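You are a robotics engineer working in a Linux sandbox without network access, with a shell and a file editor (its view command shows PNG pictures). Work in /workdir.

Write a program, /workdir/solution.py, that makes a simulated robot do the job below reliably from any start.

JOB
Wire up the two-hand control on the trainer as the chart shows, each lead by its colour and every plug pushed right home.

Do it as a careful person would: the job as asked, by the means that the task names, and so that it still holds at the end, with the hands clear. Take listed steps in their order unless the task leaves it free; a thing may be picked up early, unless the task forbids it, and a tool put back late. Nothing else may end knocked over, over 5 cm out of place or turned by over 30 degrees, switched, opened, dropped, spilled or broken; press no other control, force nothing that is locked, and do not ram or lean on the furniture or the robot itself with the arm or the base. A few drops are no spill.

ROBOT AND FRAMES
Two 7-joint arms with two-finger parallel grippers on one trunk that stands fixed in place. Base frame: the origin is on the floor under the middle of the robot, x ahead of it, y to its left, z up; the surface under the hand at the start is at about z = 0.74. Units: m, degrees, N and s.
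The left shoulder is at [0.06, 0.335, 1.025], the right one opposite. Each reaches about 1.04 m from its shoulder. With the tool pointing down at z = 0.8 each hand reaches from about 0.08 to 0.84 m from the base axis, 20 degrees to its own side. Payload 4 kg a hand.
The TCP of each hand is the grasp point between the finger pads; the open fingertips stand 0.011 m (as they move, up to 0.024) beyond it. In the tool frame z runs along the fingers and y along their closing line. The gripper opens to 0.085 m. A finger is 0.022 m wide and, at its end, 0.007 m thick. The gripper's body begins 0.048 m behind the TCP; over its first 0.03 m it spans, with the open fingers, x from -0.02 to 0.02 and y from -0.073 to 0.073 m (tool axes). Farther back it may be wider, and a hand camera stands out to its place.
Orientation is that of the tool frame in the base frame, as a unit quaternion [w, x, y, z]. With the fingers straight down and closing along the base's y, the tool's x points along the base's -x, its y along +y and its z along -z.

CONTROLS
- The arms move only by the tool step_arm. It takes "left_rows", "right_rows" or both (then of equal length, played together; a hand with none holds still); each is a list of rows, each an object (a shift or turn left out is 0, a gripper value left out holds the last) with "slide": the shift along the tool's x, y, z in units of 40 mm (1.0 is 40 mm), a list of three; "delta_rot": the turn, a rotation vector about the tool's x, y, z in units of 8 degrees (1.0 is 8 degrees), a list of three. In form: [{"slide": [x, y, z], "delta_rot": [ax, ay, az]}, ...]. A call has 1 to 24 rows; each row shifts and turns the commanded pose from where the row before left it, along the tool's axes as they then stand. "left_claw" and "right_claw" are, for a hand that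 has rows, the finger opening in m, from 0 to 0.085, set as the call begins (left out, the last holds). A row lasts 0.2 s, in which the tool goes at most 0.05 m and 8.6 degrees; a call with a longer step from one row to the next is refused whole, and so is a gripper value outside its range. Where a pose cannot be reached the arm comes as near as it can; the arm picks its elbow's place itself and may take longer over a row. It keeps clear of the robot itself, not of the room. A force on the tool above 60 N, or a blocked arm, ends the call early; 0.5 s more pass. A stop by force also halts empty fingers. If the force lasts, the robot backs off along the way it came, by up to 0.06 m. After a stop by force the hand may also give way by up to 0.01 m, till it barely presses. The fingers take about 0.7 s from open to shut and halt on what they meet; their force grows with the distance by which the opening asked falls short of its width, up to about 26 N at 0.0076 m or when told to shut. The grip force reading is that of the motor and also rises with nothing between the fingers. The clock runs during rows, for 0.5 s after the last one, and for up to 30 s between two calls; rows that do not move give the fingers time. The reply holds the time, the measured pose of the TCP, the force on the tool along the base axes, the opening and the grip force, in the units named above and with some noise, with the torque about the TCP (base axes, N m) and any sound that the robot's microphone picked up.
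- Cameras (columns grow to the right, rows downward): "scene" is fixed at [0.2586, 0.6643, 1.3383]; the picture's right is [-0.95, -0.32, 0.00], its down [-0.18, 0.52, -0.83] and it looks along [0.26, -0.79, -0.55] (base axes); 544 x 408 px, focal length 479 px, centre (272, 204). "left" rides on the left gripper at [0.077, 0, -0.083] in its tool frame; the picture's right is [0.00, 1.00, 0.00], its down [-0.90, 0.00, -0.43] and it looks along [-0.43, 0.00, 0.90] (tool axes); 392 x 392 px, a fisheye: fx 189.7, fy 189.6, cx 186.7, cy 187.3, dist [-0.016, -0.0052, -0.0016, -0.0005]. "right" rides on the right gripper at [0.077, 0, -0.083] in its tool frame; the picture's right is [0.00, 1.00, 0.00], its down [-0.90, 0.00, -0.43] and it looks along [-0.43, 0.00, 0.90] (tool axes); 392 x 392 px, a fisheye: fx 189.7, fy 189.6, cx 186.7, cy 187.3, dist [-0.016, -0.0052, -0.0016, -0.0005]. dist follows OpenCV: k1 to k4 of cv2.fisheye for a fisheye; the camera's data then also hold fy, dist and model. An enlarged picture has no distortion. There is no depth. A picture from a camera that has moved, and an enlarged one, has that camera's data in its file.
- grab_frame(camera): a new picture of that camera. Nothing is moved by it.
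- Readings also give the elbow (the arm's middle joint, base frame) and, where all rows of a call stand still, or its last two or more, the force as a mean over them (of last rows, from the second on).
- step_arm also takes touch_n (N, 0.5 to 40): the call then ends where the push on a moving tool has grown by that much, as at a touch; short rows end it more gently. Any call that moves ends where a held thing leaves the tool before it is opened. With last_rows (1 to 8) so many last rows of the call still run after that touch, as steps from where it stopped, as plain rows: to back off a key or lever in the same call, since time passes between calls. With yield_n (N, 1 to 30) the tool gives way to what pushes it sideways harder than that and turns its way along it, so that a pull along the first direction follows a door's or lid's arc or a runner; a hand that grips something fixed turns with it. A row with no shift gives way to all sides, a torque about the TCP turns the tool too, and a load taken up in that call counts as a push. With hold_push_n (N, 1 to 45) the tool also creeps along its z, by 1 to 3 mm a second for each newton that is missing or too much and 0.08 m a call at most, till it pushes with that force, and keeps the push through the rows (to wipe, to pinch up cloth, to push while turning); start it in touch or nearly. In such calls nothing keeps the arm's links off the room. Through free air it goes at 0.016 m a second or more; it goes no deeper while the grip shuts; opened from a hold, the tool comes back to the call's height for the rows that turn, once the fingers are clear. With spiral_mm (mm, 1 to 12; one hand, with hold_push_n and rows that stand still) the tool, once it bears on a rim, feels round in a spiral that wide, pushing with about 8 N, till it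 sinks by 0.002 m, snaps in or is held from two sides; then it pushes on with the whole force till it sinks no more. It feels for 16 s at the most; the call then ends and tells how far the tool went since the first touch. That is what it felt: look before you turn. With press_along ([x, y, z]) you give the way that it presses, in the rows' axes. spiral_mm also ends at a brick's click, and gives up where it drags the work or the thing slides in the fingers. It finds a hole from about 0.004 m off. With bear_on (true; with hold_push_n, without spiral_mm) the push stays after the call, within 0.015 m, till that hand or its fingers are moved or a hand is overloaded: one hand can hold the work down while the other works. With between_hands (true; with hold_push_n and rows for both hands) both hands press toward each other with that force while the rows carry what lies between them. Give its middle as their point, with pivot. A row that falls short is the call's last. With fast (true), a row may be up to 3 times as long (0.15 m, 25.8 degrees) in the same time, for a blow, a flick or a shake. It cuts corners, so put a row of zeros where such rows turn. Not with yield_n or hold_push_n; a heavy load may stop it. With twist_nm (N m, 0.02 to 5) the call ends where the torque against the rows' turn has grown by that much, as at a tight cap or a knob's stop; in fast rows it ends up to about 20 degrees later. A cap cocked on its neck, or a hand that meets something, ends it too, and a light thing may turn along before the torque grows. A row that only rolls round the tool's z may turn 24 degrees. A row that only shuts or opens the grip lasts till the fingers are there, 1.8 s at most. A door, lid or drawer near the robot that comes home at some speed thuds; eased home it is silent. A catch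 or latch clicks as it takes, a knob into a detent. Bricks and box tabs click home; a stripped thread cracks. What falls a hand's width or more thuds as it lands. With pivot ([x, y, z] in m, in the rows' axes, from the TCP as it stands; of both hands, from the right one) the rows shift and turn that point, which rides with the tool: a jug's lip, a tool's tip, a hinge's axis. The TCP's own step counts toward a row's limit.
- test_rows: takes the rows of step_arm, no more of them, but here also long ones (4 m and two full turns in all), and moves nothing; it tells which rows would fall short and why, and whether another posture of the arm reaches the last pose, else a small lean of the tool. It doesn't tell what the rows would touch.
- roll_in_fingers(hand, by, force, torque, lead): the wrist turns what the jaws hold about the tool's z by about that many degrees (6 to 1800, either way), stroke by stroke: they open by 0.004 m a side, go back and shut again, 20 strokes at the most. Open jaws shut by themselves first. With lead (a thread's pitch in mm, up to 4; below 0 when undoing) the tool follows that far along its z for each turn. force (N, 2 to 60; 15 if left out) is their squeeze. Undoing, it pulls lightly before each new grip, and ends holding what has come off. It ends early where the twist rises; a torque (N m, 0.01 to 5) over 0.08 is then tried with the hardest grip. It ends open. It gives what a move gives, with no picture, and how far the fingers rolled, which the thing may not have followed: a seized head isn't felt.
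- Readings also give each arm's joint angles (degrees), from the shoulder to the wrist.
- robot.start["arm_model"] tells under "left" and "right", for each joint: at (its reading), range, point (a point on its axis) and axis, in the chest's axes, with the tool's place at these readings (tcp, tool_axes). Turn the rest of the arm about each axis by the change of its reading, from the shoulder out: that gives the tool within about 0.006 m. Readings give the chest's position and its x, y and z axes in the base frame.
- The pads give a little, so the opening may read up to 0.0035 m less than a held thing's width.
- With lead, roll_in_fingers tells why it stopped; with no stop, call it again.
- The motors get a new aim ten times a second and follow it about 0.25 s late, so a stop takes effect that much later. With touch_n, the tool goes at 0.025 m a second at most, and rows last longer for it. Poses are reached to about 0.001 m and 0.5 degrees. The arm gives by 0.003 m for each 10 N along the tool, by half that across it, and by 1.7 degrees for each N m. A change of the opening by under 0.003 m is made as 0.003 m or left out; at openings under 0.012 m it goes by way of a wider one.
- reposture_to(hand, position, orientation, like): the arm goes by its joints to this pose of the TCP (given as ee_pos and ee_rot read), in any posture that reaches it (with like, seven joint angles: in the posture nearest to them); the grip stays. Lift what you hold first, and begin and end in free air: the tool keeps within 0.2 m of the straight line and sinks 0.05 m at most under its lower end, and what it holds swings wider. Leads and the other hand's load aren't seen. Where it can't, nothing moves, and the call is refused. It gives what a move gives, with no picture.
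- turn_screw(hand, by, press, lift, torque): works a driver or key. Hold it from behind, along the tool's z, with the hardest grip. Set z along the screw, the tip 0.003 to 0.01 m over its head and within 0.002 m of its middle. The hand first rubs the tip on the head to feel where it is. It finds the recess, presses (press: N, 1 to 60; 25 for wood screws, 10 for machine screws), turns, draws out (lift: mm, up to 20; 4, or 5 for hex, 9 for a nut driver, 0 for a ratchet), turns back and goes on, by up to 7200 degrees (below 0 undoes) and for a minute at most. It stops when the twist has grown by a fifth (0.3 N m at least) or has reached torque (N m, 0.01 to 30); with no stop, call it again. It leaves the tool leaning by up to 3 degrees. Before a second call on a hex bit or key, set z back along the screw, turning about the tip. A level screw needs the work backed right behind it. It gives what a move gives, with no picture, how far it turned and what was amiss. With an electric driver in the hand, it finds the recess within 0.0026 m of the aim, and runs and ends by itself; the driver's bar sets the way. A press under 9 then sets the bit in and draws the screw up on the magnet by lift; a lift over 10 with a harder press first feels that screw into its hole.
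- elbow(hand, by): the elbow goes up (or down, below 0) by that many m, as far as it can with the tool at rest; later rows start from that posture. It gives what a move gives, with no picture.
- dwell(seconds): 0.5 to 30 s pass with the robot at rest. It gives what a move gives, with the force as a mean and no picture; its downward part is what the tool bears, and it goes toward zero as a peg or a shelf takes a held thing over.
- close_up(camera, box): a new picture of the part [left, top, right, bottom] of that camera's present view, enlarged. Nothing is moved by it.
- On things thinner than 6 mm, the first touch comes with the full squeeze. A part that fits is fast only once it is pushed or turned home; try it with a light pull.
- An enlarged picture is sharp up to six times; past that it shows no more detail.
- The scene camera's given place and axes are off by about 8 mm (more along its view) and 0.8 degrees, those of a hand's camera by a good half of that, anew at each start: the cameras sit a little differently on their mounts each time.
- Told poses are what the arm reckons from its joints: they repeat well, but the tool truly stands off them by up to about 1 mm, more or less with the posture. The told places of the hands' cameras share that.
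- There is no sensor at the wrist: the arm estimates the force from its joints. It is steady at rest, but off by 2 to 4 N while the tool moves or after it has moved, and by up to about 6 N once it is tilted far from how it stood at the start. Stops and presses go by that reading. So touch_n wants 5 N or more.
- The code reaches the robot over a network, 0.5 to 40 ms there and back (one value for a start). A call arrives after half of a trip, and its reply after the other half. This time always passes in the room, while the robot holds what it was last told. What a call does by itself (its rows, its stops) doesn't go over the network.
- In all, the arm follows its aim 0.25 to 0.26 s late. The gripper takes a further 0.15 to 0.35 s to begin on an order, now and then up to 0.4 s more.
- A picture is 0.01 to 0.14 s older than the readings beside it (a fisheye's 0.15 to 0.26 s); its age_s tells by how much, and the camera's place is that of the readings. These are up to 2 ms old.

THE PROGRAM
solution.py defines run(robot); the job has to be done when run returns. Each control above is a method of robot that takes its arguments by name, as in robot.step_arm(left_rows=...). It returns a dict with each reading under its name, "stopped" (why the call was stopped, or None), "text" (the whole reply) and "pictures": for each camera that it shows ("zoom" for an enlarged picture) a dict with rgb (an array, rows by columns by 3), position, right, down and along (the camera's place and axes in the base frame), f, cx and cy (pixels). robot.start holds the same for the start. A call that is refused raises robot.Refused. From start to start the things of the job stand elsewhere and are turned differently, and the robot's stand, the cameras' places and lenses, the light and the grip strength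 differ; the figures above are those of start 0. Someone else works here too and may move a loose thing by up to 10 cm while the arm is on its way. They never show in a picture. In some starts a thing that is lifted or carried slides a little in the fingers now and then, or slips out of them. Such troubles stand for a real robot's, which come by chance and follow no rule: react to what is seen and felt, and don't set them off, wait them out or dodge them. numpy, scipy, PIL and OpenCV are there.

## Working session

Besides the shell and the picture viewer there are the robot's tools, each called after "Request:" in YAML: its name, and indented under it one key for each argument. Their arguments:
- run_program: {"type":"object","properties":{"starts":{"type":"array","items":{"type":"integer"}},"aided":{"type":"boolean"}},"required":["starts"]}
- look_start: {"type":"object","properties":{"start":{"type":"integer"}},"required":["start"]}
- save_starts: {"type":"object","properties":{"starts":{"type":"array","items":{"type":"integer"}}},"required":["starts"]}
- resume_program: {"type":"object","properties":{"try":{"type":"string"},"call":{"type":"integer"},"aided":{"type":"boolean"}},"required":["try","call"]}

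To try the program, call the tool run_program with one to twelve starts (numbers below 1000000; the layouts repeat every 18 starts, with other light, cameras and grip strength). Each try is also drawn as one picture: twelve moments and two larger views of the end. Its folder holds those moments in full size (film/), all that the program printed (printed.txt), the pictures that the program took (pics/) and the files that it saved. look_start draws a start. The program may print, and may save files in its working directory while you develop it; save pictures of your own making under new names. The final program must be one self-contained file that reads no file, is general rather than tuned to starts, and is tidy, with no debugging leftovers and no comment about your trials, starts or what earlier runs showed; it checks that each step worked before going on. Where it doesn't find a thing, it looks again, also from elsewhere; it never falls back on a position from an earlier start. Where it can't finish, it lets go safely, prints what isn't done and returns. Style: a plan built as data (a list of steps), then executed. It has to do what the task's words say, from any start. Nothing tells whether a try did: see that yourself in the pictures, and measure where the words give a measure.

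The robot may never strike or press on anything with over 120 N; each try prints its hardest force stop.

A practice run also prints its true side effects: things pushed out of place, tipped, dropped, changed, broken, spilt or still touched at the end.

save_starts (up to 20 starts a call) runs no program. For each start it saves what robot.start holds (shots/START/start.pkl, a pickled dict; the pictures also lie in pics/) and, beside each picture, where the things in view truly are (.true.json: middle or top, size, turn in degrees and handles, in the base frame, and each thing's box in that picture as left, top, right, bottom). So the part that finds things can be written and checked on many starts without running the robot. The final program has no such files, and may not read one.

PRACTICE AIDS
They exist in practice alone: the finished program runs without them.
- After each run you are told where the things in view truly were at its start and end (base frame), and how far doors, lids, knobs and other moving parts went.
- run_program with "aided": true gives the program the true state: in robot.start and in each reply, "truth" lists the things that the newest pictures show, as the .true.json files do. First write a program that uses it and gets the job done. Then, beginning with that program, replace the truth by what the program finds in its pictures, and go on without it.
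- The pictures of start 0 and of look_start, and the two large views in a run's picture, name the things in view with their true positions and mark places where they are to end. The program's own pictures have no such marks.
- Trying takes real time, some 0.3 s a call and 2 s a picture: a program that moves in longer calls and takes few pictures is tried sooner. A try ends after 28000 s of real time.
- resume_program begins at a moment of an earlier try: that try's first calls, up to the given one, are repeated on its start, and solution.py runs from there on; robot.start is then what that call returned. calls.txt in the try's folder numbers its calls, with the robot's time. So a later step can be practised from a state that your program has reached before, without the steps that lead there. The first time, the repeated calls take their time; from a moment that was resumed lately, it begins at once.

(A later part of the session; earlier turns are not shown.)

View /workdir/v/hands.png

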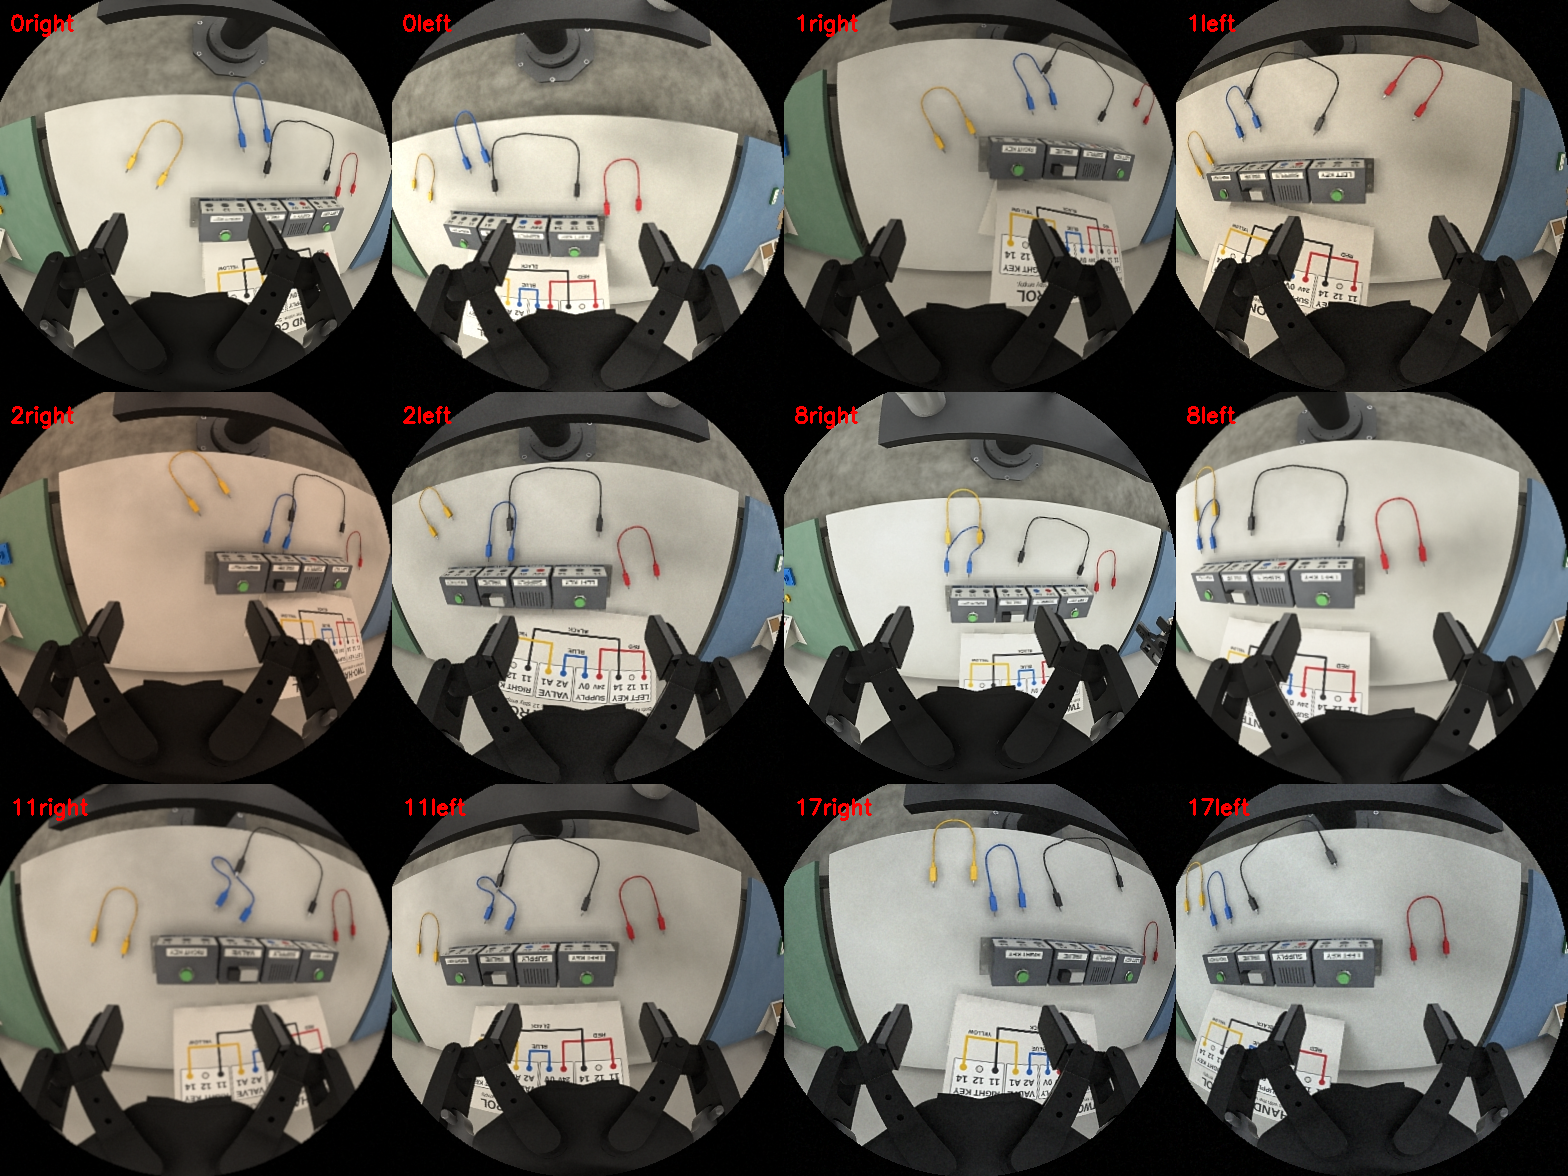

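```bash
cd /workdir; cat > base.py <<'EOF'
import numpy as np, cv2, pickle, time
from scipy.spatial.transform import Rotation as Rot
DOWN=np.array([[-1.,0,0],[0,1,0],[0,0,-1]])
def ori(yaw=0,pitch=0,roll=0):
    # pitch>0: fingers lean forward (+x)
    return Rot.from_euler('z',yaw,degrees=True).as_matrix()@Rot.from_euler('x',roll,degrees=True).as_matrix()@Rot.from_euler('y',-pitch,degrees=True).as_matrix()@DOWN
def q2R(q): return Rot.from_quat([q[1],q[2],q[3],q[0]]).as_matrix()
class Arm:
    def __init__(s,robot,hand):
        s.r=robot;s.h=hand;s.last=robot.start
        s.p=np.array(s.last[hand+'_ee_pos']);s.R=q2R(s.last[hand+'_ee_rot'])
    def pose(s): return np.array(s.last[s.h+'_ee_pos']),q2R(s.last[s.h+'_ee_rot'])
    def rows(s,wps,step=0.04,turn=8):
        p,R=s.pose();rows=[]
        for p1,R1 in wps:
            p1=np.array(p1,float);R1=R if R1 is None else R1
            rv=Rot.from_matrix(R.T@R1).as_rotvec()
            n=max(1,int(np.ceil(max(np.linalg.norm(p1-p)/step,np.degrees(np.linalg.norm(rv))/turn))))
            d=(p1-p)/n
            for i in range(n):
                rows.append({'slide':list(R.T@d/0.04),'delta_rot':list(np.degrees(rv)/n/8)})
                R=R@Rot.from_rotvec(rv/n).as_matrix()
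            p=p1
        return rows
    def go(s,*wps,claw=None,step=0.04,turn=8,still=0,**kw):
        rows=s.rows(wps,step,turn)+[{'slide':[0,0,0]}]*still
        while rows:
            a={s.h+'_rows':rows[:24]};rows=rows[24:]
            if claw is not None:a[s.h+'_claw']=claw
            s.last=s.r.step_arm(**a,**kw)
            if s.last['stopped']:break
        return s.last
    def show(s,tag=''):
        l=s.last;h=s.h
        print(tag,'t',l['time_s'],'p',l[h+'_ee_pos'],'q',l[h+'_ee_rot'],'F',l[h+'_force'],'T',l[h+'_torque'],'w',l[h+'_width'],l[h+'_finger_force'],'stop',l['stopped'],'J',l[h+'_joint angles'])
def save(name,pic):
    cv2.imwrite(name+'.png',pic['rgb'][:,:,::-1]);pickle.dump(pic,open(name+'.pkl','wb'))
EOF
cat base.py > solution.py; cat >> solution.py <<'EOF'
def run(robot):
    print([a for a in dir(robot) if not a.startswith('_')])
    L=Arm(robot,'left')
    t=time.time()
    L.go(([0.60,0.0,0.86],ori(0,20)));L.show();print(time.time()-t,list(L.last['pictures']),L.last.keys());print(L.last['text'])
    r=robot.grab_frame(camera='left');print(r['text'],list(r['pictures']));save('a0',r['pictures']['left'])
    r=robot.close_up(camera='left',box=[90,90,290,290]);print(r['text'],list(r['pictures']));z=r['pictures']['zoom'];save('a1',z);print({k:v for k,v in z.items() if k!='rgb'},z['rgb'].shape)
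    r=robot.close_up(camera='left',box=[150,150,230,210]);z=r['pictures']['zoom'];save('a2',z);print({k:v for k,v in z.items() if k!='rgb'},z['rgb'].shape)
    L.go(([0.54,0.134,0.80],ori(0,0)));L.show()
    r=robot.close_up(camera='left',box=[120,130,260,270]);z=r['pictures']['zoom'];save('a3',z);print({k:v for k,v in z.items() if k!='rgb'},z['rgb'].shape)
    r=robot.close_up(camera='left',box=[160,170,220,230]);z=r['pictures']['zoom'];save('a4',z);print({k:v for k,v in z.items() if k!='rgb'},z['rgb'].shape)
    r=robot.grab_frame(camera='left');save('a5',r['pictures']['left'])
    L.go(([0.50,0.0,0.90],ori(0,45)));L.show()
    r=robot.grab_frame(camera='left');save('a6',r['pictures']['left'])
    r=robot.close_up(camera='left',box=[90,90,290,290]);z=r['pictures']['zoom'];save('a7',z)
    r=robot.close_up(camera='scene',box=[100,150,260,330]);z=r['pictures']['zoom'];save('a8',z);print({k:v for k,v in z.items() if k!='rgb'},z['rgb'].shape)
    print(r.get('truth'))
EOF
```

```text
(no output)
```

Request:
run_program:
  starts: [0]
  aided: true

```text
start 0: the program ran to its end; ended at 6 s after 12 calls; force stops 0; side effects: none; picture: runs/002_start0/film.png
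truly, at the start (base frame, m): red patch lead middle [0.52, 0.237, 0.743]; red patch plug middle [0.605, 0.206, 0.746], turned -83.0 degrees; red patch plug middle [0.595, 0.286, 0.746], turned -83.0 degrees; black patch lead middle [0.453, 0.04, 0.743]; black patch plug middle [0.554, 0.134, 0.746], turned -94.0 degrees; black patch plug middle [0.541, -0.066, 0.746], turned -94.0 degrees; yellow patch lead middle [0.484, -0.303, 0.743]; yellow patch plug middle [0.533, -0.379, 0.746], turned -121.0 degrees; yellow patch plug middle [0.574, -0.311, 0.746], turned -121.0 degrees; blue patch lead middle [0.397, -0.125, 0.743]; blue patch plug middle [0.481, -0.134, 0.746], turned -75.0 degrees; blue patch plug middle [0.466, -0.076, 0.746], turned -76.0 degrees; right trainer key middle [0.675, -0.167, 0.822], slid to -0.0 (shut 0.0, open 0.004); left trainer key middle [0.675, 0.128, 0.822], slid to -0.0 (shut 0.0, open 0.004)
truly, at the end (base frame, m): red patch lead middle [0.52, 0.237, 0.743]; red patch plug middle [0.605, 0.206, 0.746], turned -83.0 degrees; red patch plug middle [0.595, 0.286, 0.746], turned -83.0 degrees; black patch lead middle [0.453, 0.04, 0.743]; black patch plug middle [0.554, 0.134, 0.746], turned -94.0 degrees; black patch plug middle [0.541, -0.066, 0.746], turned -94.0 degrees; yellow patch lead middle [0.484, -0.303, 0.743]; yellow patch plug middle [0.533, -0.379, 0.746], turned -121.0 degrees; yellow patch plug middle [0.574, -0.311, 0.746], turned -121.0 degrees; blue patch lead middle [0.397, -0.125, 0.743]; blue patch plug middle [0.481, -0.134, 0.746], turned -75.0 degrees; blue patch plug middle [0.466, -0.076, 0.746], turned -76.0 degrees; left trainer key middle [0.675, 0.128, 0.822], slid to -0.0 (shut 0.0, open 0.004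); right trainer key middle [0.675, -0.167, 0.822], slid to -0.0 (shut 0.0, open 0.004); wiring chart middle [0.826, 0.006, 0.873], turned -87.0 degrees
truly, parts that move: right trainer key slides from 0 (shut) to 4 (open) mm: -0 at the start, -0 to -0 on the way, -0 at the end; left trainer key slides from 0 (shut) to 4 (open) mm: -0 at the start, -0 to -0 on the way, -0 at the end
0.8334]), 'along': array([ 0.2645, -0.7903, -0.5526]), 'f': 1085.3, 'cx': 480.5, 'cy': 122.4, 'age_s': 0.023} (408, 544, 3)
[{'name': 'red patch lead', 'centre': [0.52, 0.237, 0.743], 'corners': [[0.484, 0.261, 0.742], [0.493, 0.206, 0.742], [0.58, 0.203, 0.746], [0.57, 0.283, 0.746]], 'top_z': 0.746}, {'name': 'red patch plug', 'centre': [0.605, 0.206, 0.746], 'size': [0.013, 0.013, 0.054], 'yaw': -83.0, 'tilt': 90, 'foot_top_z': [0.74, 0.753]}, {'name': 'red patch plug', 'centre': [0.595, 0.286, 0.746], 'size': [0.013, 0.013, 0.054], 'yaw': -83.0, 'tilt': 90, 'foot_top_z': [0.74, 0.753]}, {'name': 'black patch lead', 'centre': [0.453, 0.04, 0.743], 'corners': [[0.433, -0.047, 0.742], [0.516, -0.064, 0.746], [0.529, 0.136, 0.746], [0.444, 0.13, 0.742]], 'top_z': 0.746}, {'name': 'black patch plug', 'centre': [0.554, 0.134, 0.746], 'size': [0.013, 0.013, 0.054], 'yaw': -94.0, 'tilt': 90, 'foot_top_z': [0.74, 0.753]}, {'name': 'black patch plug', 'centre': [0.541, -0.066, 0.746], 'size': [0.013, 0.013, 0.054], 'yaw': -94.0, 'tilt': 90, 'foot_top_z': [0.74, 0.753]}, {'name': 'yellow patch lead', 'centre': [0.484, -0.303, 0.743], 'corners': [[0.442, -0.311, 0.742], [0.511, -0.366, 0.746], [0.553, -0.298, 0.746], [0.473, -0.264, 0.742]], 'top_z': 0.746}, {'name': 'yellow patch plug', 'centre': [0.533, -0.379, 0.746], 'size': [0.013, 0.013, 0.054], 'yaw': -121.0, 'tilt': 90, 'foot_top_z': [0.74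, 0.753]}, {'name': 'yellow patch plug', 'centre': [0.574, -0.311, 0.746], 'size': [0.013, 0.013, 0.054], 'yaw': -121.0, 'tilt': 90, 'foot_top_z': [0.74, 0.753]}, {'name': 'blue patch lead', 'centre': [0.397, -0.125, 0.743], 'corners': [[0.355, -0.116, 0.741], [0.37, -0.153, 0.742], [0.457, -0.14, 0.746], [0.442, -0.082, 0.746]], 'top_z': 0.746}, {'name': 'blue patch plug', 'centre': [0.481, -0.134, 0.746], 'size': [0.013, 0.013, 0.054], 'yaw': -75.0, 'tilt': 90, 'foot_top_z': [0.74, 0.753]}, {'name': 'blue patch plug', 'centre': [0.466, -0.076, 0.746], 'size': [0.013, 0.013, 0.054], 'yaw': -76.0, 'tilt': 90, 'foot_top_z': [0.74, 0.753]}, {'name': 'left trainer key', 'centre': [0.675, 0.128, 0.822], 'moves': 'slides', 'axis': [0.0, 0.0, -1.0], 'now': -0.0, 'shut_open': [0.0, 0.004]}, {'name': 'right trainer key', 'centre': [0.675, -0.167, 0.822], 'moves': 'slides', 'axis': [0.0, 0.0, -1.0], 'now': -0.0, 'shut_open': [0.0, 0.004]}, {'name': 'wiring chart', 'centre': [0.826, 0.006, 0.873], 'size': [0.42, 0.193, 0.265], 'yaw': -87.0, 'tilt': 0, 'foot_top_z': [0.74, 1.005]}]
```

```bash
cd /workdir; ls -R runs/002_start0 | head -70; cut -c1-600 runs/002_start0/printed.txt; cat runs/002_start0/calls.txt
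```

```text
runs/002_start0:
a0.pkl
a0.png
a1.pkl
a1.png
a2.pkl
a2.png
a3.pkl
a3.png
a4.pkl
a4.png
a5.pkl
a5.png
a6.pkl
a6.png
a7.pkl
a7.png
a8.pkl
a8.png
calls.txt
film
film.png
pics
printed.txt
solution.py

runs/002_start0/film:
00_0s.png
01_0s.png
02_0s.png
03_6s.png
04_6s.png
05_6s.png
06_6s.png
07_6s.png
08_6s.png
09_6s.png
10_6s.png
11_6s.png

runs/002_start0/pics:
000_left.json
000_left.png
000_right.json
000_right.png
000_scene.json
000_scene.png
002_left.json
002_left.png
003_zoom.json
003_zoom.png
004_zoom.json
004_zoom.png
006_zoom.json
006_zoom.png
007_zoom.json
007_zoom.png
008_left.json
008_left.png
011_left.json
011_left.png
012_zoom.json
012_zoom.png
013_zoom.json
013_zoom.png
['Refused', 'start']
 t 2.4 p [0.5999, -0.0007, 0.8596] q [0.174, -0.001, 0.985, 0.0] F [-1.4, 1.0, -0.7] T [-0.05, -0.26, -0.11] w 0.0851 0.0 stop None J [26.6, 45.1, -18.9, 81.2, 37.5, 45.2, 116.8]
1.5641908645629883 [] dict_keys(['stopped', 'text', 'time_s', 'left_ee_pos', 'left_ee_rot', 'left_force', 'left_torque', 'left_width', 'left_finger_force', 'left_joint angles', 'left_elbow', 'right_ee_pos', 'right_ee_rot', 'right_force', 'right_torque', 'right_width', 'right_finger_force', 'right_joint angles', 'right_elbow', "left joints allow a turn about the tool's z of", 'chest position', 'chest axes', 'truth', 'pictures'])
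time_s: 2.4
left_ee_pos: [0.5999, -0.0007, 0.8596]
left_ee_rot: [0.174, -0.001, 0.985, 0.0]
left_force: [-1.4, 1.0, -0.7]
left_torque: [-0.05, -0.26, -0.11]
left_width: 0.0851
left_finger_force: 0.0
left_joint angles: [26.6, 45.1, -18.9, 81.2, 37.5, 45.2, 116.8]
left_elbow: [0.3279, 0.2017, 1.3229]
right_ee_pos: [0.4814, -0.2526, 1.0491]
right_ee_rot: [0.0, 0.0, 1.0, 0.0]
right_force: [-0.3, -0.3, -0.5]
right_torque: [0.01, -0.06, -0.02]
right_width: 0.0851
right_finger_force: 0.0
right_joint angles: [-23.7, 24.2, -51.2, 84.7, 18.9, 80.1, 151.8]
right_elbow: [0.211, -0.4049, 1.4101]
left joints allow a turn about the tool's z of: [70.0, -360.0]
chest position: [-0.0001, -0.0, 1.0248]
chest axes: [[1.0, 0.0, 0.0], [0.0, 1.0, 0.0], [0.0, 0.0, 1.0]]
taken ['left']
1.54 times; it has an f, cx and cy of its own ['zoom']
{'position': array([ 4.990e-01, -4.000e-04,  9.115e-01]), 'right': array([-0.0037,  1.    , -0.001 ]), 'down': array([0.7001, 0.0032, 0.714 ]), 'along': array([ 0.714 ,  0.0019, -0.7001]), 'f': 292.3, 'cx': 187.6, 'cy': 189.1, 'age_s': 0.194} (392, 392, 3)
{'position': array([ 4.990e-01, -4.000e-04,  9.116e-01]), 'right': array([-0.0036,  1.    , -0.001 ]), 'down': array([0.6998, 0.0032, 0.7143]), 'along': array([ 0.7143,  0.0019, -0.6998]), 'f': 901.3, 'cx': 179.2, 'cy': 232.1, 'age_s': 0.201} (392, 392, 3)
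 t 3.8 p [0.5401, 0.1342, 0.801] q [0.001, 0.002, 1.0, -0.001] F [-0.9, -0.9, -0.2] T [0.18, -0.12, -0.08] w 0.0851 0.1 stop None J [5.2, 47.8, -28.9, 89.3, 27.8, 50.1, 136.0]
{'position': array([0.4628, 0.135 , 0.8843]), 'right': array([ 0.0022,  1.    , -0.0024]), 'down': array([ 9.017e-01, -9.000e-04,  4.325e-01]), 'along': array([ 0.4325, -0.0031, -0.9017]), 'f': 468.3, 'cx': 185.6, 'cy': 156.7, 'age_s': 0.203} (392, 392, 3)
{'position': array([0.4626, 0.1355, 0.8839]), 'right': array([ 0.0014,  1.    , -0.0023]), 'down': array([ 9.022e-01, -2.000e-04,  4.314e-01]), 'along': array([ 0.4314, -0.0026, -0.9022]), 'f': 1206.1, 'cx': 173.6, 'cy': 111.8, 'age_s': 0.186} (392, 392, 3)
 t 6.0 p [0.5006, 0.0006, 0.8992] q [0.381, -0.001, 0.925, 0.002] F [-1.5, 0.8, -2.9] T [-0.12, -0.6, -0.31] w 0.0851 0.1 stop None J [81.9, 36.1, 37.2, 115.1, 64.4, 16.5, 64.5]
{'position': array([0.2586, 0.6643, 1.3383]), 'right': array([-0.9483, -0.3174,  0.    ]), 'down': array([-0.1754,  0.5241, -0.8334]), 'along': array([ 0.2645, -0.7903, -0.5526]), 'f': 1085.3, 'cx': 480.5, 'cy': 122.4, 'age_s': 0.023} (408, 544, 3)
[{'name': 'red patch lead', 'centre': [0.52, 0.237, 0.743], 'corners': [[0.484, 0.261, 0.742], [0.493, 0.206, 0.742], [0.58, 0.203, 0.746], [0.57, 0.283, 0.746]], 'top_z': 0.746}, {'name': 'red patch plug', 'centre': [0.605, 0.206, 0.746], 'size': [0.013, 0.013, 0.054], 'yaw': -83.0, 'tilt': 90, 'foot_top_z': [0.74, 0.753]}, {'name': 'red patch plug', 'centre': [0.595, 0.286, 0.746], 'size': [0.013, 0.013, 0.054], 'yaw': -83.0, 'tilt': 90, 'foot_top_z': [0.74, 0.753]}, {'name': 'black patch lead', 'centre': [0.453, 0.04, 0.743], 'corners': [[0.433, -0.047, 0.742], [0.516, -0.064, 0.746], [0.52
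1 2.4 s step_arm
2 2.4 s grab_frame
3 2.4 s close_up
4 2.5 s close_up
5 3.8 s step_arm
6 3.8 s close_up
7 3.9 s close_up
8 3.9 s grab_frame
9 6.0 s step_arm
10 6.0 s grab_frame
11 6.0 s close_up
12 6.0 s close_up
```

```bash
cd /workdir; cat > mont.py <<'EOF'
import sys,cv2,numpy as np
def mont(files,out,cols=4,scale=1.0,label=True):
    ims=[cv2.imread(f) if isinstance(f,str) else f for f in files]
    H=max(i.shape[0] for i in ims);W=max(i.shape[1] for i in ims)
    o=[]
    for f,i in zip(files,ims):
        c=np.zeros((H,W,3),np.uint8);c[:i.shape[0],:i.shape[1]]=i
        c=cv2.resize(c,None,fx=scale,fy=scale,interpolation=cv2.INTER_CUBIC if scale>1 else cv2.INTER_AREA)
        if label and isinstance(f,str): cv2.putText(c,f.split('/')[-1][:-4],(4,14),0,0.5,(255,0,255),1)
        o.append(c)
    while len(o)%cols:o.append(o[0]*0)
    cv2.imwrite(out,np.vstack([np.hstack(o[r:r+cols]) for r in range(0,len(o),cols)]))
if __name__=='__main__':
    mont(sys.argv[4:],sys.argv[1],int(sys.argv[2]),float(sys.argv[3]))
EOF
python3 mont.py v/m.png 3 1.3 runs/002_start0/a[0-7].png
```

```text
(no output)
```

View /workdir/v/m.png

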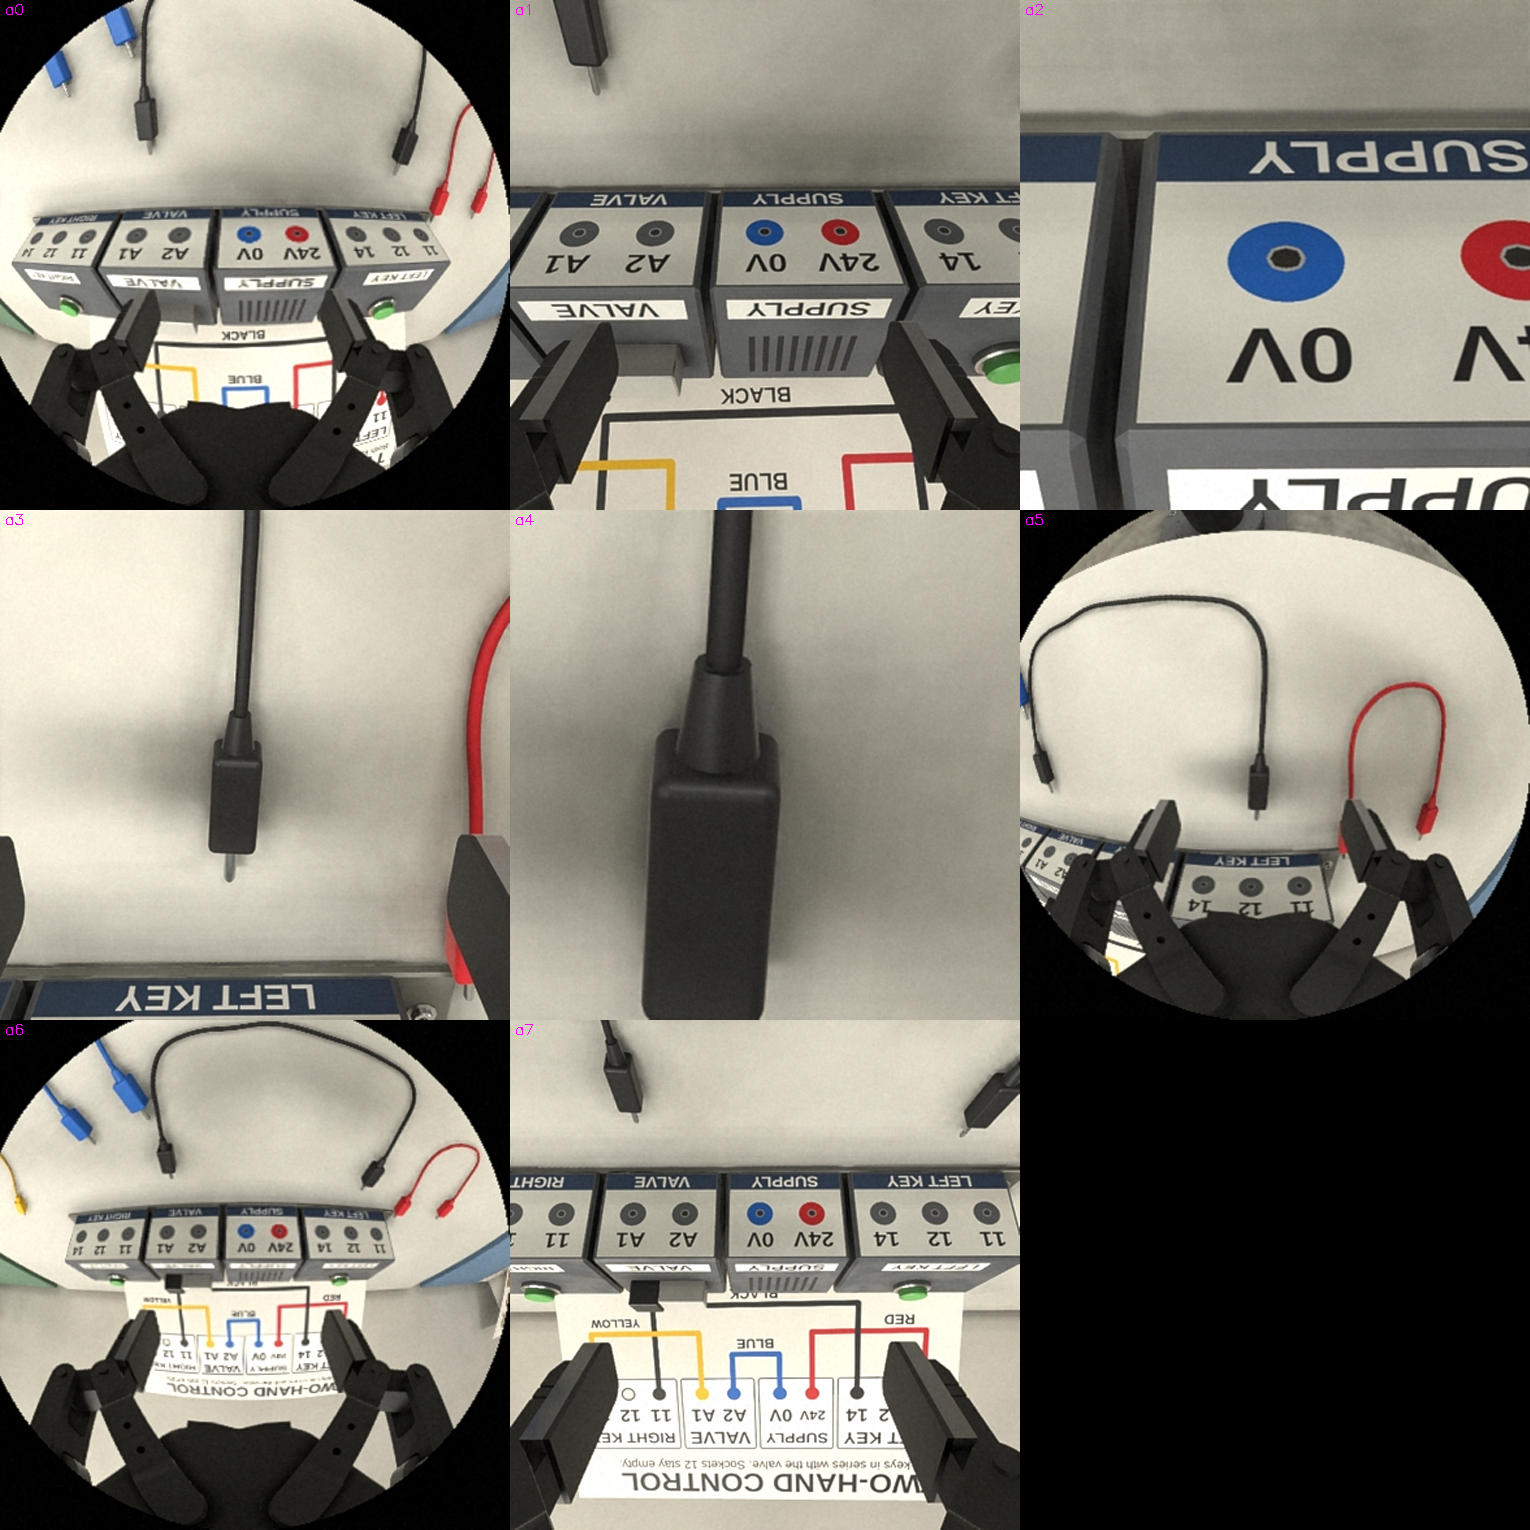

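```bash
cd /workdir; cat >> base.py <<'EOF'
def project(pic,P):
    P=np.atleast_2d(np.array(P,float))-pic['position']
    x,y,z=P@pic['right'],P@pic['down'],P@pic['along']
    if pic.get('model')=='fisheye':
        r=np.hypot(x,y)+1e-12;th=np.arctan2(r,z);k=pic['dist'];t2=th*th
        d=th*(1+t2*(k[0]+t2*(k[1]+t2*(k[2]+t2*k[3]))))
        return np.stack([pic['cx']+pic['f']*d*x/r,pic['cy']+pic['fy']*d*y/r],-1)
    return np.stack([pic['cx']+pic['f']*x/z,pic['cy']+pic['f']*y/z],-1)
def zoom_at(robot,cam,pic,P,half):
    u,v=project(pic,P)[0]
    u=min(max(u,half),392-half);v=min(max(v,half),392-half)
    return robot.close_up(camera=cam,box=[int(u-half),int(v-half),int(u+half),int(v+half)])['pictures']['zoom']
def plugs(r): return [t for t in r['truth'] if 'plug' in t['name']]
EOF
cat base.py > solution.py; cat >> solution.py <<'EOF'
def run(robot):
    L=Arm(robot,'left');R=Arm(robot,'right')
    n=0
    R.go(([0.40,-0.40,1.05],ori()))
    for p,o in [([0.58,0.10,0.86],ori(0,20)),([0.58,-0.02,0.86],ori(0,20)),([0.58,-0.14,0.86],ori(0,20)),([0.56,-0.02,0.83],ori(0,0)),([0.57,-0.02,0.85],ori(30,20)),([0.57,-0.02,0.85],ori(-30,20)),([0.55,-0.02,0.85],ori(0,45))]:
        L.go((p,o),still=2);L.show()
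        f=robot.grab_frame(camera='left')['pictures']['left'];save('c%d'%n,f)
        for k,dy in enumerate([-0.06,0.06]):
            z=zoom_at(robot,'left',f,[0.64,p[1]+dy,0.775],48);save('c%d_%d'%(n,k),z)
        n+=1
    L.go(([0.554,0.134,0.80],ori(-4,0)),claw=0.03);L.show()
    L.go(([0.554,0.134,0.765],ori(-4,0)),still=2);L.show()
    f=robot.grab_frame(camera='left')['pictures']['left'];save('g0',f)
    L.go(([0.554,0.134,0.74],ori(-4,0)),touch_n=6,step=0.003);L.show()
    p,_=L.pose()
    L.go((p+[0,0,0.003],ori(-4,0)));L.show()
    L.go(still=4,claw=0.0);L.show()
    f=robot.grab_frame(camera='left')['pictures']['left'];save('g1',f)
    save('g2',robot.close_up(camera='left',box=[147,215,227,295])['pictures']['zoom'])
    L.go(([0.58,0.10,0.785],ori(0,0)),still=2);L.show()
    r=robot.grab_frame(camera='left');f=r['pictures']['left'];save('g3',f);print(plugs(r))
    save('g4',robot.close_up(camera='left',box=[147,215,227,295])['pictures']['zoom'])
    f=robot.grab_frame(camera='scene')['pictures']['scene']
    save('g5',zoom_at(robot,'scene',f,[0.58,0.10,0.80],50))
EOF
```

```text
(no output)
```

Request:
run_program:
  starts: [0]
  aided: true

```text
start 0: the program ran to its end; ended at 25 s after 42 calls; force stops 0; side effects: wt black lead a is still touched; picture: runs/003_start0/film.png
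truly, at the start (base frame, m): red patch lead middle [0.52, 0.237, 0.743]; red patch plug middle [0.605, 0.206, 0.746], turned -83.0 degrees; red patch plug middle [0.595, 0.286, 0.746], turned -83.0 degrees; black patch lead middle [0.453, 0.04, 0.743]; black patch plug middle [0.554, 0.134, 0.746], turned -94.0 degrees; black patch plug middle [0.541, -0.066, 0.746], turned -94.0 degrees; yellow patch lead middle [0.484, -0.303, 0.743]; yellow patch plug middle [0.533, -0.379, 0.746], turned -121.0 degrees; yellow patch plug middle [0.574, -0.311, 0.746], turned -121.0 degrees; blue patch lead middle [0.397, -0.125, 0.743]; blue patch plug middle [0.481, -0.134, 0.746], turned -75.0 degrees; blue patch plug middle [0.466, -0.076, 0.746], turned -76.0 degrees; right trainer key middle [0.675, -0.167, 0.822], slid to -0.0 (shut 0.0, open 0.004); left trainer key middle [0.675, 0.128, 0.822], slid to -0.0 (shut 0.0, open 0.004)
truly, at the end (base frame, m): red patch lead middle [0.52, 0.237, 0.743]; red patch plug middle [0.605, 0.206, 0.746], turned -83.0 degrees; red patch plug middle [0.595, 0.286, 0.746], turned -83.0 degrees; black patch lead middle [0.463, 0.028, 0.747]; black patch plug middle [0.58, 0.1, 0.764], turned -90.0 degrees; black patch plug middle [0.541, -0.066, 0.746], turned -94.0 degrees; yellow patch lead middle [0.484, -0.303, 0.743]; yellow patch plug middle [0.533, -0.379, 0.746], turned -121.0 degrees; yellow patch plug middle [0.574, -0.311, 0.746], turned -121.0 degrees; blue patch lead middle [0.397, -0.125, 0.743]; blue patch plug middle [0.481, -0.134, 0.746], turned -75.0 degrees; blue patch plug middle [0.466, -0.076, 0.746], turned -76.0 degrees; left trainer key middle [0.675, 0.128, 0.822], slid to -0.0 (shut 0.0, open 0.004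); wiring chart middle [0.826, 0.006, 0.873], turned -87.0 degrees; right trainer key middle [0.675, -0.167, 0.822], slid to -0.0 (shut 0.0, open 0.004)
truly, parts that move: right trainer key slides from 0 (shut) to 4 (open) mm: -0 at the start, -0 to -0 on the way, -0 at the end; left trainer key slides from 0 (shut) to 4 (open) mm: -0 at the start, -0 to -0 on the way, -0 at the end
-0.26, -0.59, -0.39] w 0.0851 0.2 stop None J [81.5, 49.4, 45.5, 108.5, 42.9, 5.1, 81.5]
 t 17.9 p [0.5539, 0.1329, 0.8018] q [0.0, 0.037, 0.999, -0.001] F [-2.1, -0.8, -0.3] T [0.12, -0.28, -0.11] w 0.0296 0.1 stop None J [8.4, 47.7, -22.8, 86.2, 21.7, 50.4, 145.7]
 t 19.0 p [0.5545, 0.1353, 0.7634] q [0.0, 0.035, 0.999, 0.003] F [-0.5, -1.2, 2.7] T [0.27, -0.2, -0.09] w 0.03 0.1 stop None J [9.9, 51.0, -20.1, 87.4, 22.3, 45.7, 145.1]
 t 20.1 p [0.554, 0.1352, 0.7634] q [0.0, 0.035, 0.999, 0.003] F [-1.6, -1.0, 2.0] T [0.25, -0.21, -0.1] w 0.0296 0.0 stop stopped in row 3 (left hand): the force on the tool changed by as much as was asked; the commanded pose now lies on the row's line, as far along as the tool got J [9.9, 51.0, -20.2, 87.4, 22.4, 45.8, 145.1]
 t 20.8 p [0.554, 0.1348, 0.7666] q [0.002, 0.035, 0.999, -0.001] F [-0.5, -1.4, -0.5] T [0.21, -0.11, -0.14] w 0.0296 0.1 stop None J [9.4, 50.6, -20.5, 87.7, 22.2, 45.5, 145.3]
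 t 23.1 p [0.5536, 0.136, 0.7668] q [0.002, 0.035, 0.999, -0.001] F [0.1, -1.6, -0.2] T [0.29, 0.02, -0.21] w 0.0133 26.5 stop None J [9.3, 50.5, -20.6, 87.9, 22.2, 45.5, 145.4]
 t 24.5 p [0.5801, 0.0995, 0.784] q [-0.001, -0.001, 1.0, -0.001] F [-1.1, 1.1, 0.1] T [-0.21, -0.13, -0.1] w 0.0133 25.8 stop None J [12.9, 52.8, -20.4, 77.9, 20.1, 53.0, 141.9]
[{'name': 'red patch plug', 'centre': [0.605, 0.206, 0.746], 'size': [0.013, 0.013, 0.054], 'yaw': -83.0, 'tilt': 90, 'foot_top_z': [0.74, 0.753]}, {'name': 'red patch plug', 'centre': [0.595, 0.286, 0.746], 'size': [0.013, 0.013, 0.054], 'yaw': -83.0, 'tilt': 90, 'foot_top_z': [0.74, 0.753]}, {'name': 'black patch plug', 'centre': [0.58, 0.1, 0.764], 'size': [0.013, 0.013, 0.054], 'yaw': -90.0, 'tilt': 90, 'foot_top_z': [0.757, 0.771]}, {'name': 'black patch plug', 'centre': [0.541, -0.066, 0.746], 'size': [0.013, 0.013, 0.054], 'yaw': -94.0, 'tilt': 90, 'foot_top_z': [0.74, 0.753]}, {'name': 'yellow patch plug', 'centre': [0.533, -0.379, 0.746], 'size': [0.013, 0.013, 0.054], 'yaw': -121.0, 'tilt': 90, 'foot_top_z': [0.74, 0.753]}, {'name': 'yellow patch plug', 'centre': [0.574, -0.311, 0.746], 'size': [0.013, 0.013, 0.054], 'yaw': -121.0, 'tilt': 90, 'foot_top_z': [0.74, 0.753]}, {'name': 'blue patch plug', 'centre': [0.481, -0.134, 0.746], 'size': [0.013, 0.013, 0.054], 'yaw': -75.0, 'tilt': 90, 'foot_top_z': [0.74, 0.753]}, {'name': 'blue patch plug', 'centre': [0.466, -0.076, 0.746], 'size': [0.013, 0.013, 0.054], 'yaw': -76.0, 'tilt': 90, 'foot_top_z': [0.74, 0.753]}]
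```

```bash
cd /workdir; cut -c1-220 runs/003_start0/printed.txt | head -8; python3 mont.py v/m.png 3 1.3 runs/003_start0/g[0-5].png;  python3 mont.py v/m2.png 6 0.65 runs/003_start0/c*.png
```

```text
 t 3.8 p [0.5795, 0.0998, 0.8607] q [0.172, 0.003, 0.985, 0.0] F [-1.7, 0.8, 0.6] T [-0.23, -0.29, -0.15] w 0.0851 0.1 stop None J [17.0, 37.3, -18.3, 97.1, 37.8, 35.2, 121.2]
 t 5.4 p [0.5812, -0.0206, 0.8592] q [0.175, -0.002, 0.985, 0.0] F [-2.4, 0.6, -1.1] T [-0.11, -0.5, -0.13] w 0.0851 0.1 stop None J [31.0, 44.4, -16.2, 82.1, 36.1, 44.5, 114.5]
 t 7.1 p [0.5795, -0.1393, 0.8602] q [0.174, 0.001, 0.985, -0.001] F [-2.0, 0.5, -2.1] T [0.01, -0.55, -0.15] w 0.0851 0.0 stop None J [41.2, 54.6, -17.0, 59.9, 34.8, 57.7, 113.8]
 t 8.9 p [0.5594, -0.0204, 0.83] q [-0.001, -0.003, 1.0, 0.001] F [-0.6, -0.9, 0.3] T [0.12, -0.04, -0.18] w 0.0851 0.0 stop None J [23.0, 55.1, -26.7, 64.6, 23.8, 65.6, 130.2]
 t 10.9 p [0.5702, -0.02, 0.8501] q [0.168, -0.253, 0.952, 0.045] F [-1.7, 0.4, -0.8] T [-0.01, -0.41, -0.24] w 0.0851 0.0 stop None J [39.2, 48.6, -8.8, 73.3, 31.4, 57.0, 88.4]
 t 13.6 p [0.5707, -0.0201, 0.8505] q [0.167, 0.254, 0.951, -0.046] F [-0.1, 0.5, -1.8] T [-0.21, -0.26, -0.15] w 0.0851 0.0 stop None J [16.9, 45.0, -31.2, 88.8, 41.7, 36.7, 142.6]
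 t 15.8 p [0.5499, -0.0196, 0.8502] q [0.384, -0.001, 0.923, 0.0] F [-2.0, 2.1, -2.1] T [-0.26, -0.59, -0.39] w 0.0851 0.2 stop None J [81.5, 49.4, 45.5, 108.5, 42.9, 5.1, 81.5]
 t 17.9 p [0.5539, 0.1329, 0.8018] q [0.0, 0.037, 0.999, -0.001] F [-2.1, -0.8, -0.3] T [0.12, -0.28, -0.11] w 0.0296 0.1 stop None J [8.4, 47.7, -22.8, 86.2, 21.7, 50.4, 145.7]
```

View /workdir/v/m.png

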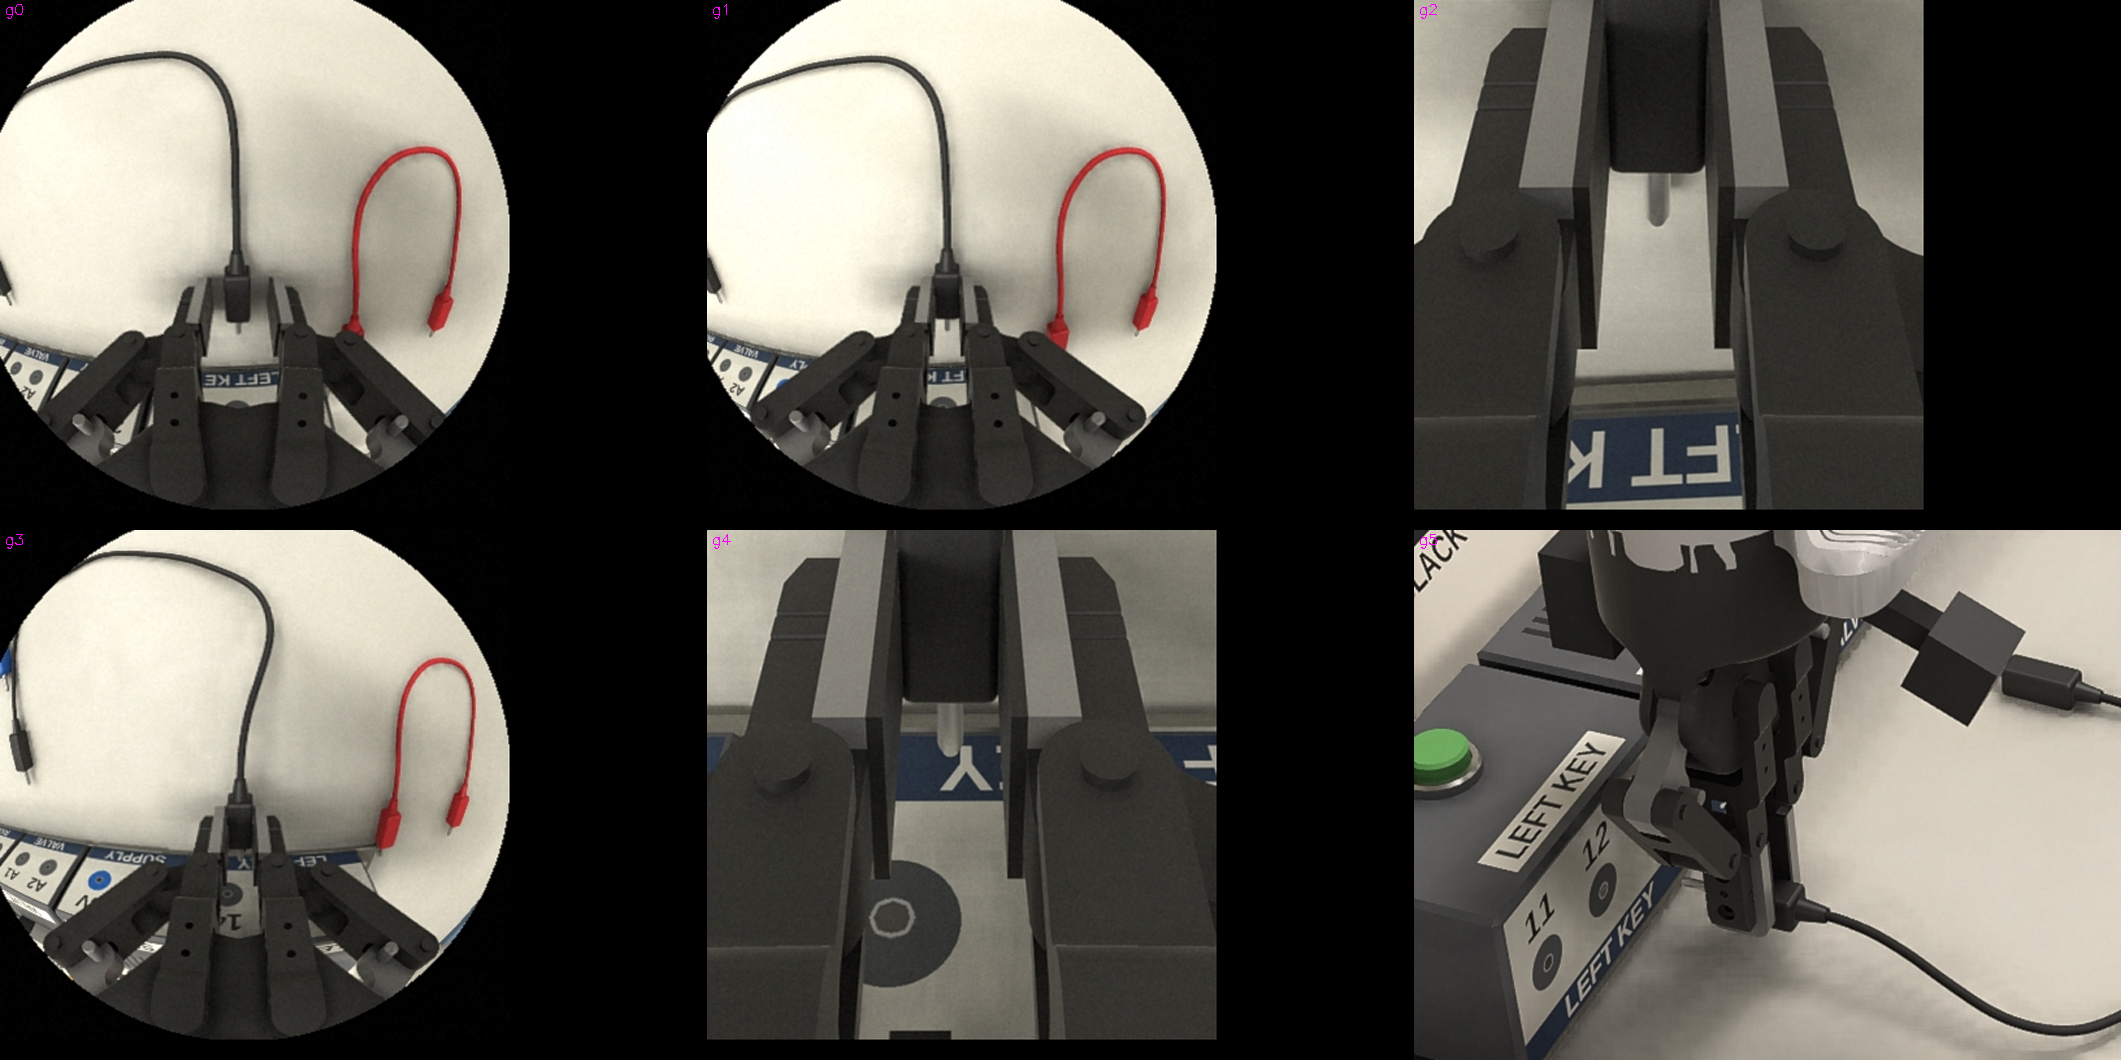

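View /workdir/v/m2.png

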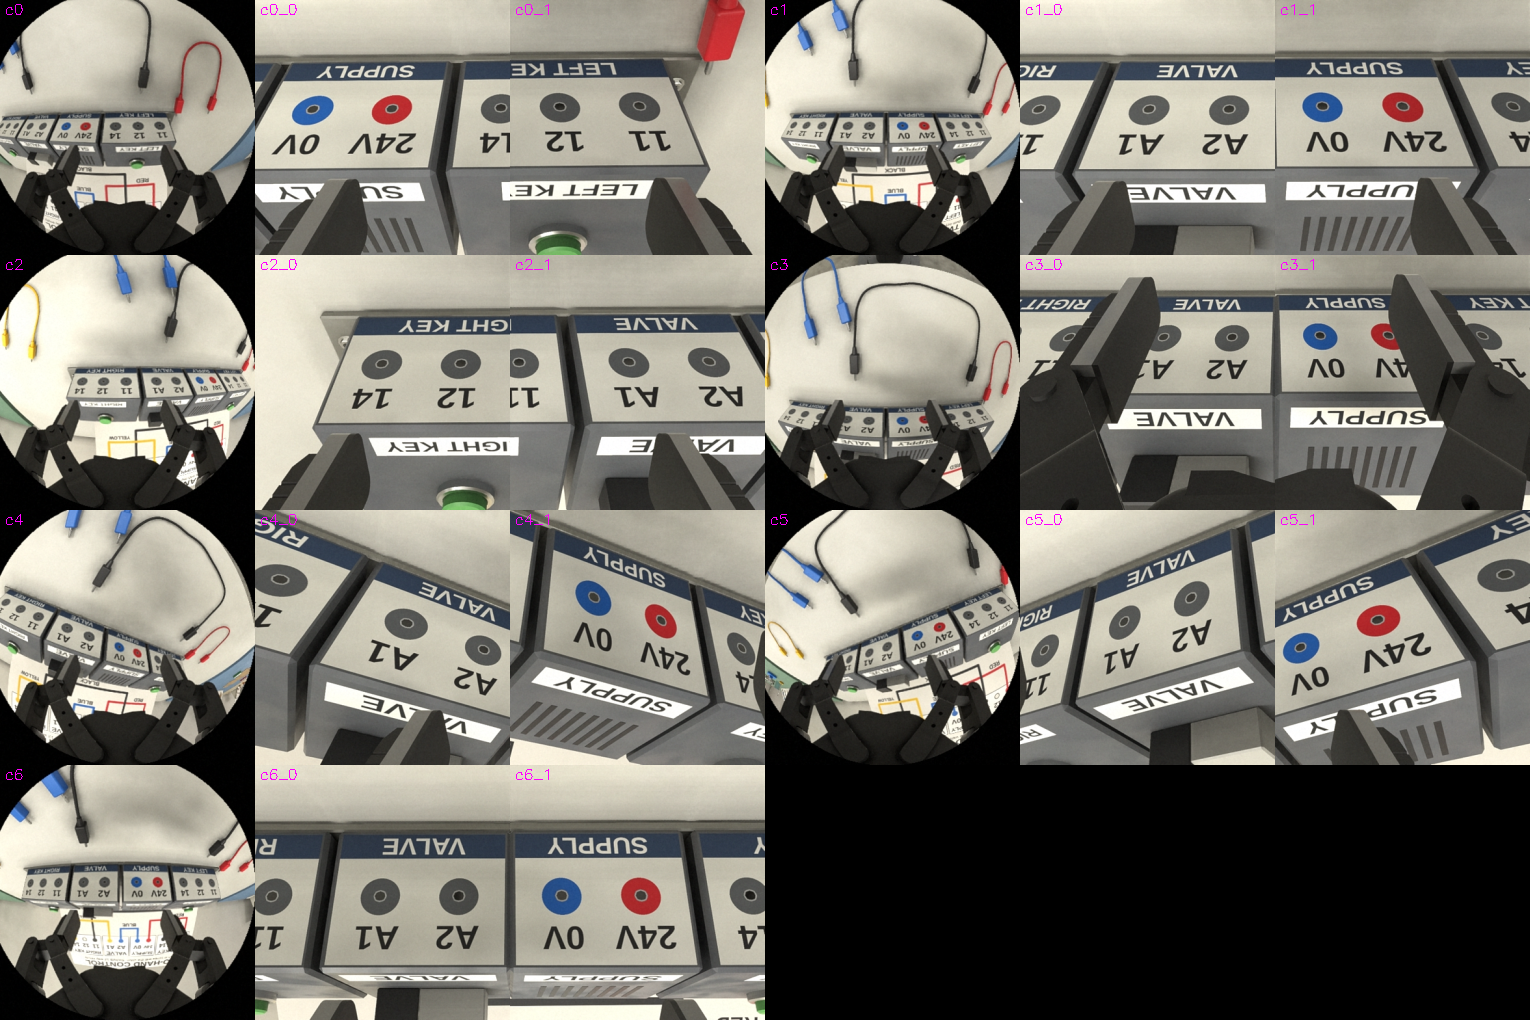

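```bash
cd /workdir; cat > geo.py <<'EOF'
from base import *
import glob
from scipy.optimize import least_squares
def rect(pic,o,ex,ey,w,h,res):
    xs=(np.arange(w)-(w-1)/2)*res;ys=(np.arange(h)-(h-1)/2)*res
    P=o+xs[None,:,None]*ex+ys[:,None,None]*ey
    uv=project(pic,P.reshape(-1,3)).reshape(h,w,2).astype(np.float32)
    return cv2.remap(pic['rgb'],uv[...,0],uv[...,1],cv2.INTER_LINEAR)
ims=[]
for f in sorted(glob.glob('runs/003_start0/c?_?.pkl')):
    p=pickle.load(open(f,'rb'))
    ims.append(rect(p,np.array([0.636,-0.0195,0.78]),np.array([0,-1.,0]),np.array([0,0,-1.]),1700,360,0.00025)[:,:,::-1])
cv2.imwrite('v/m.png',np.vstack([np.maximum(ims[i],ims[i+1]) for i in [0,2,4,12]]))
EOF
python3 geo.py
```

```text
(no output)
```

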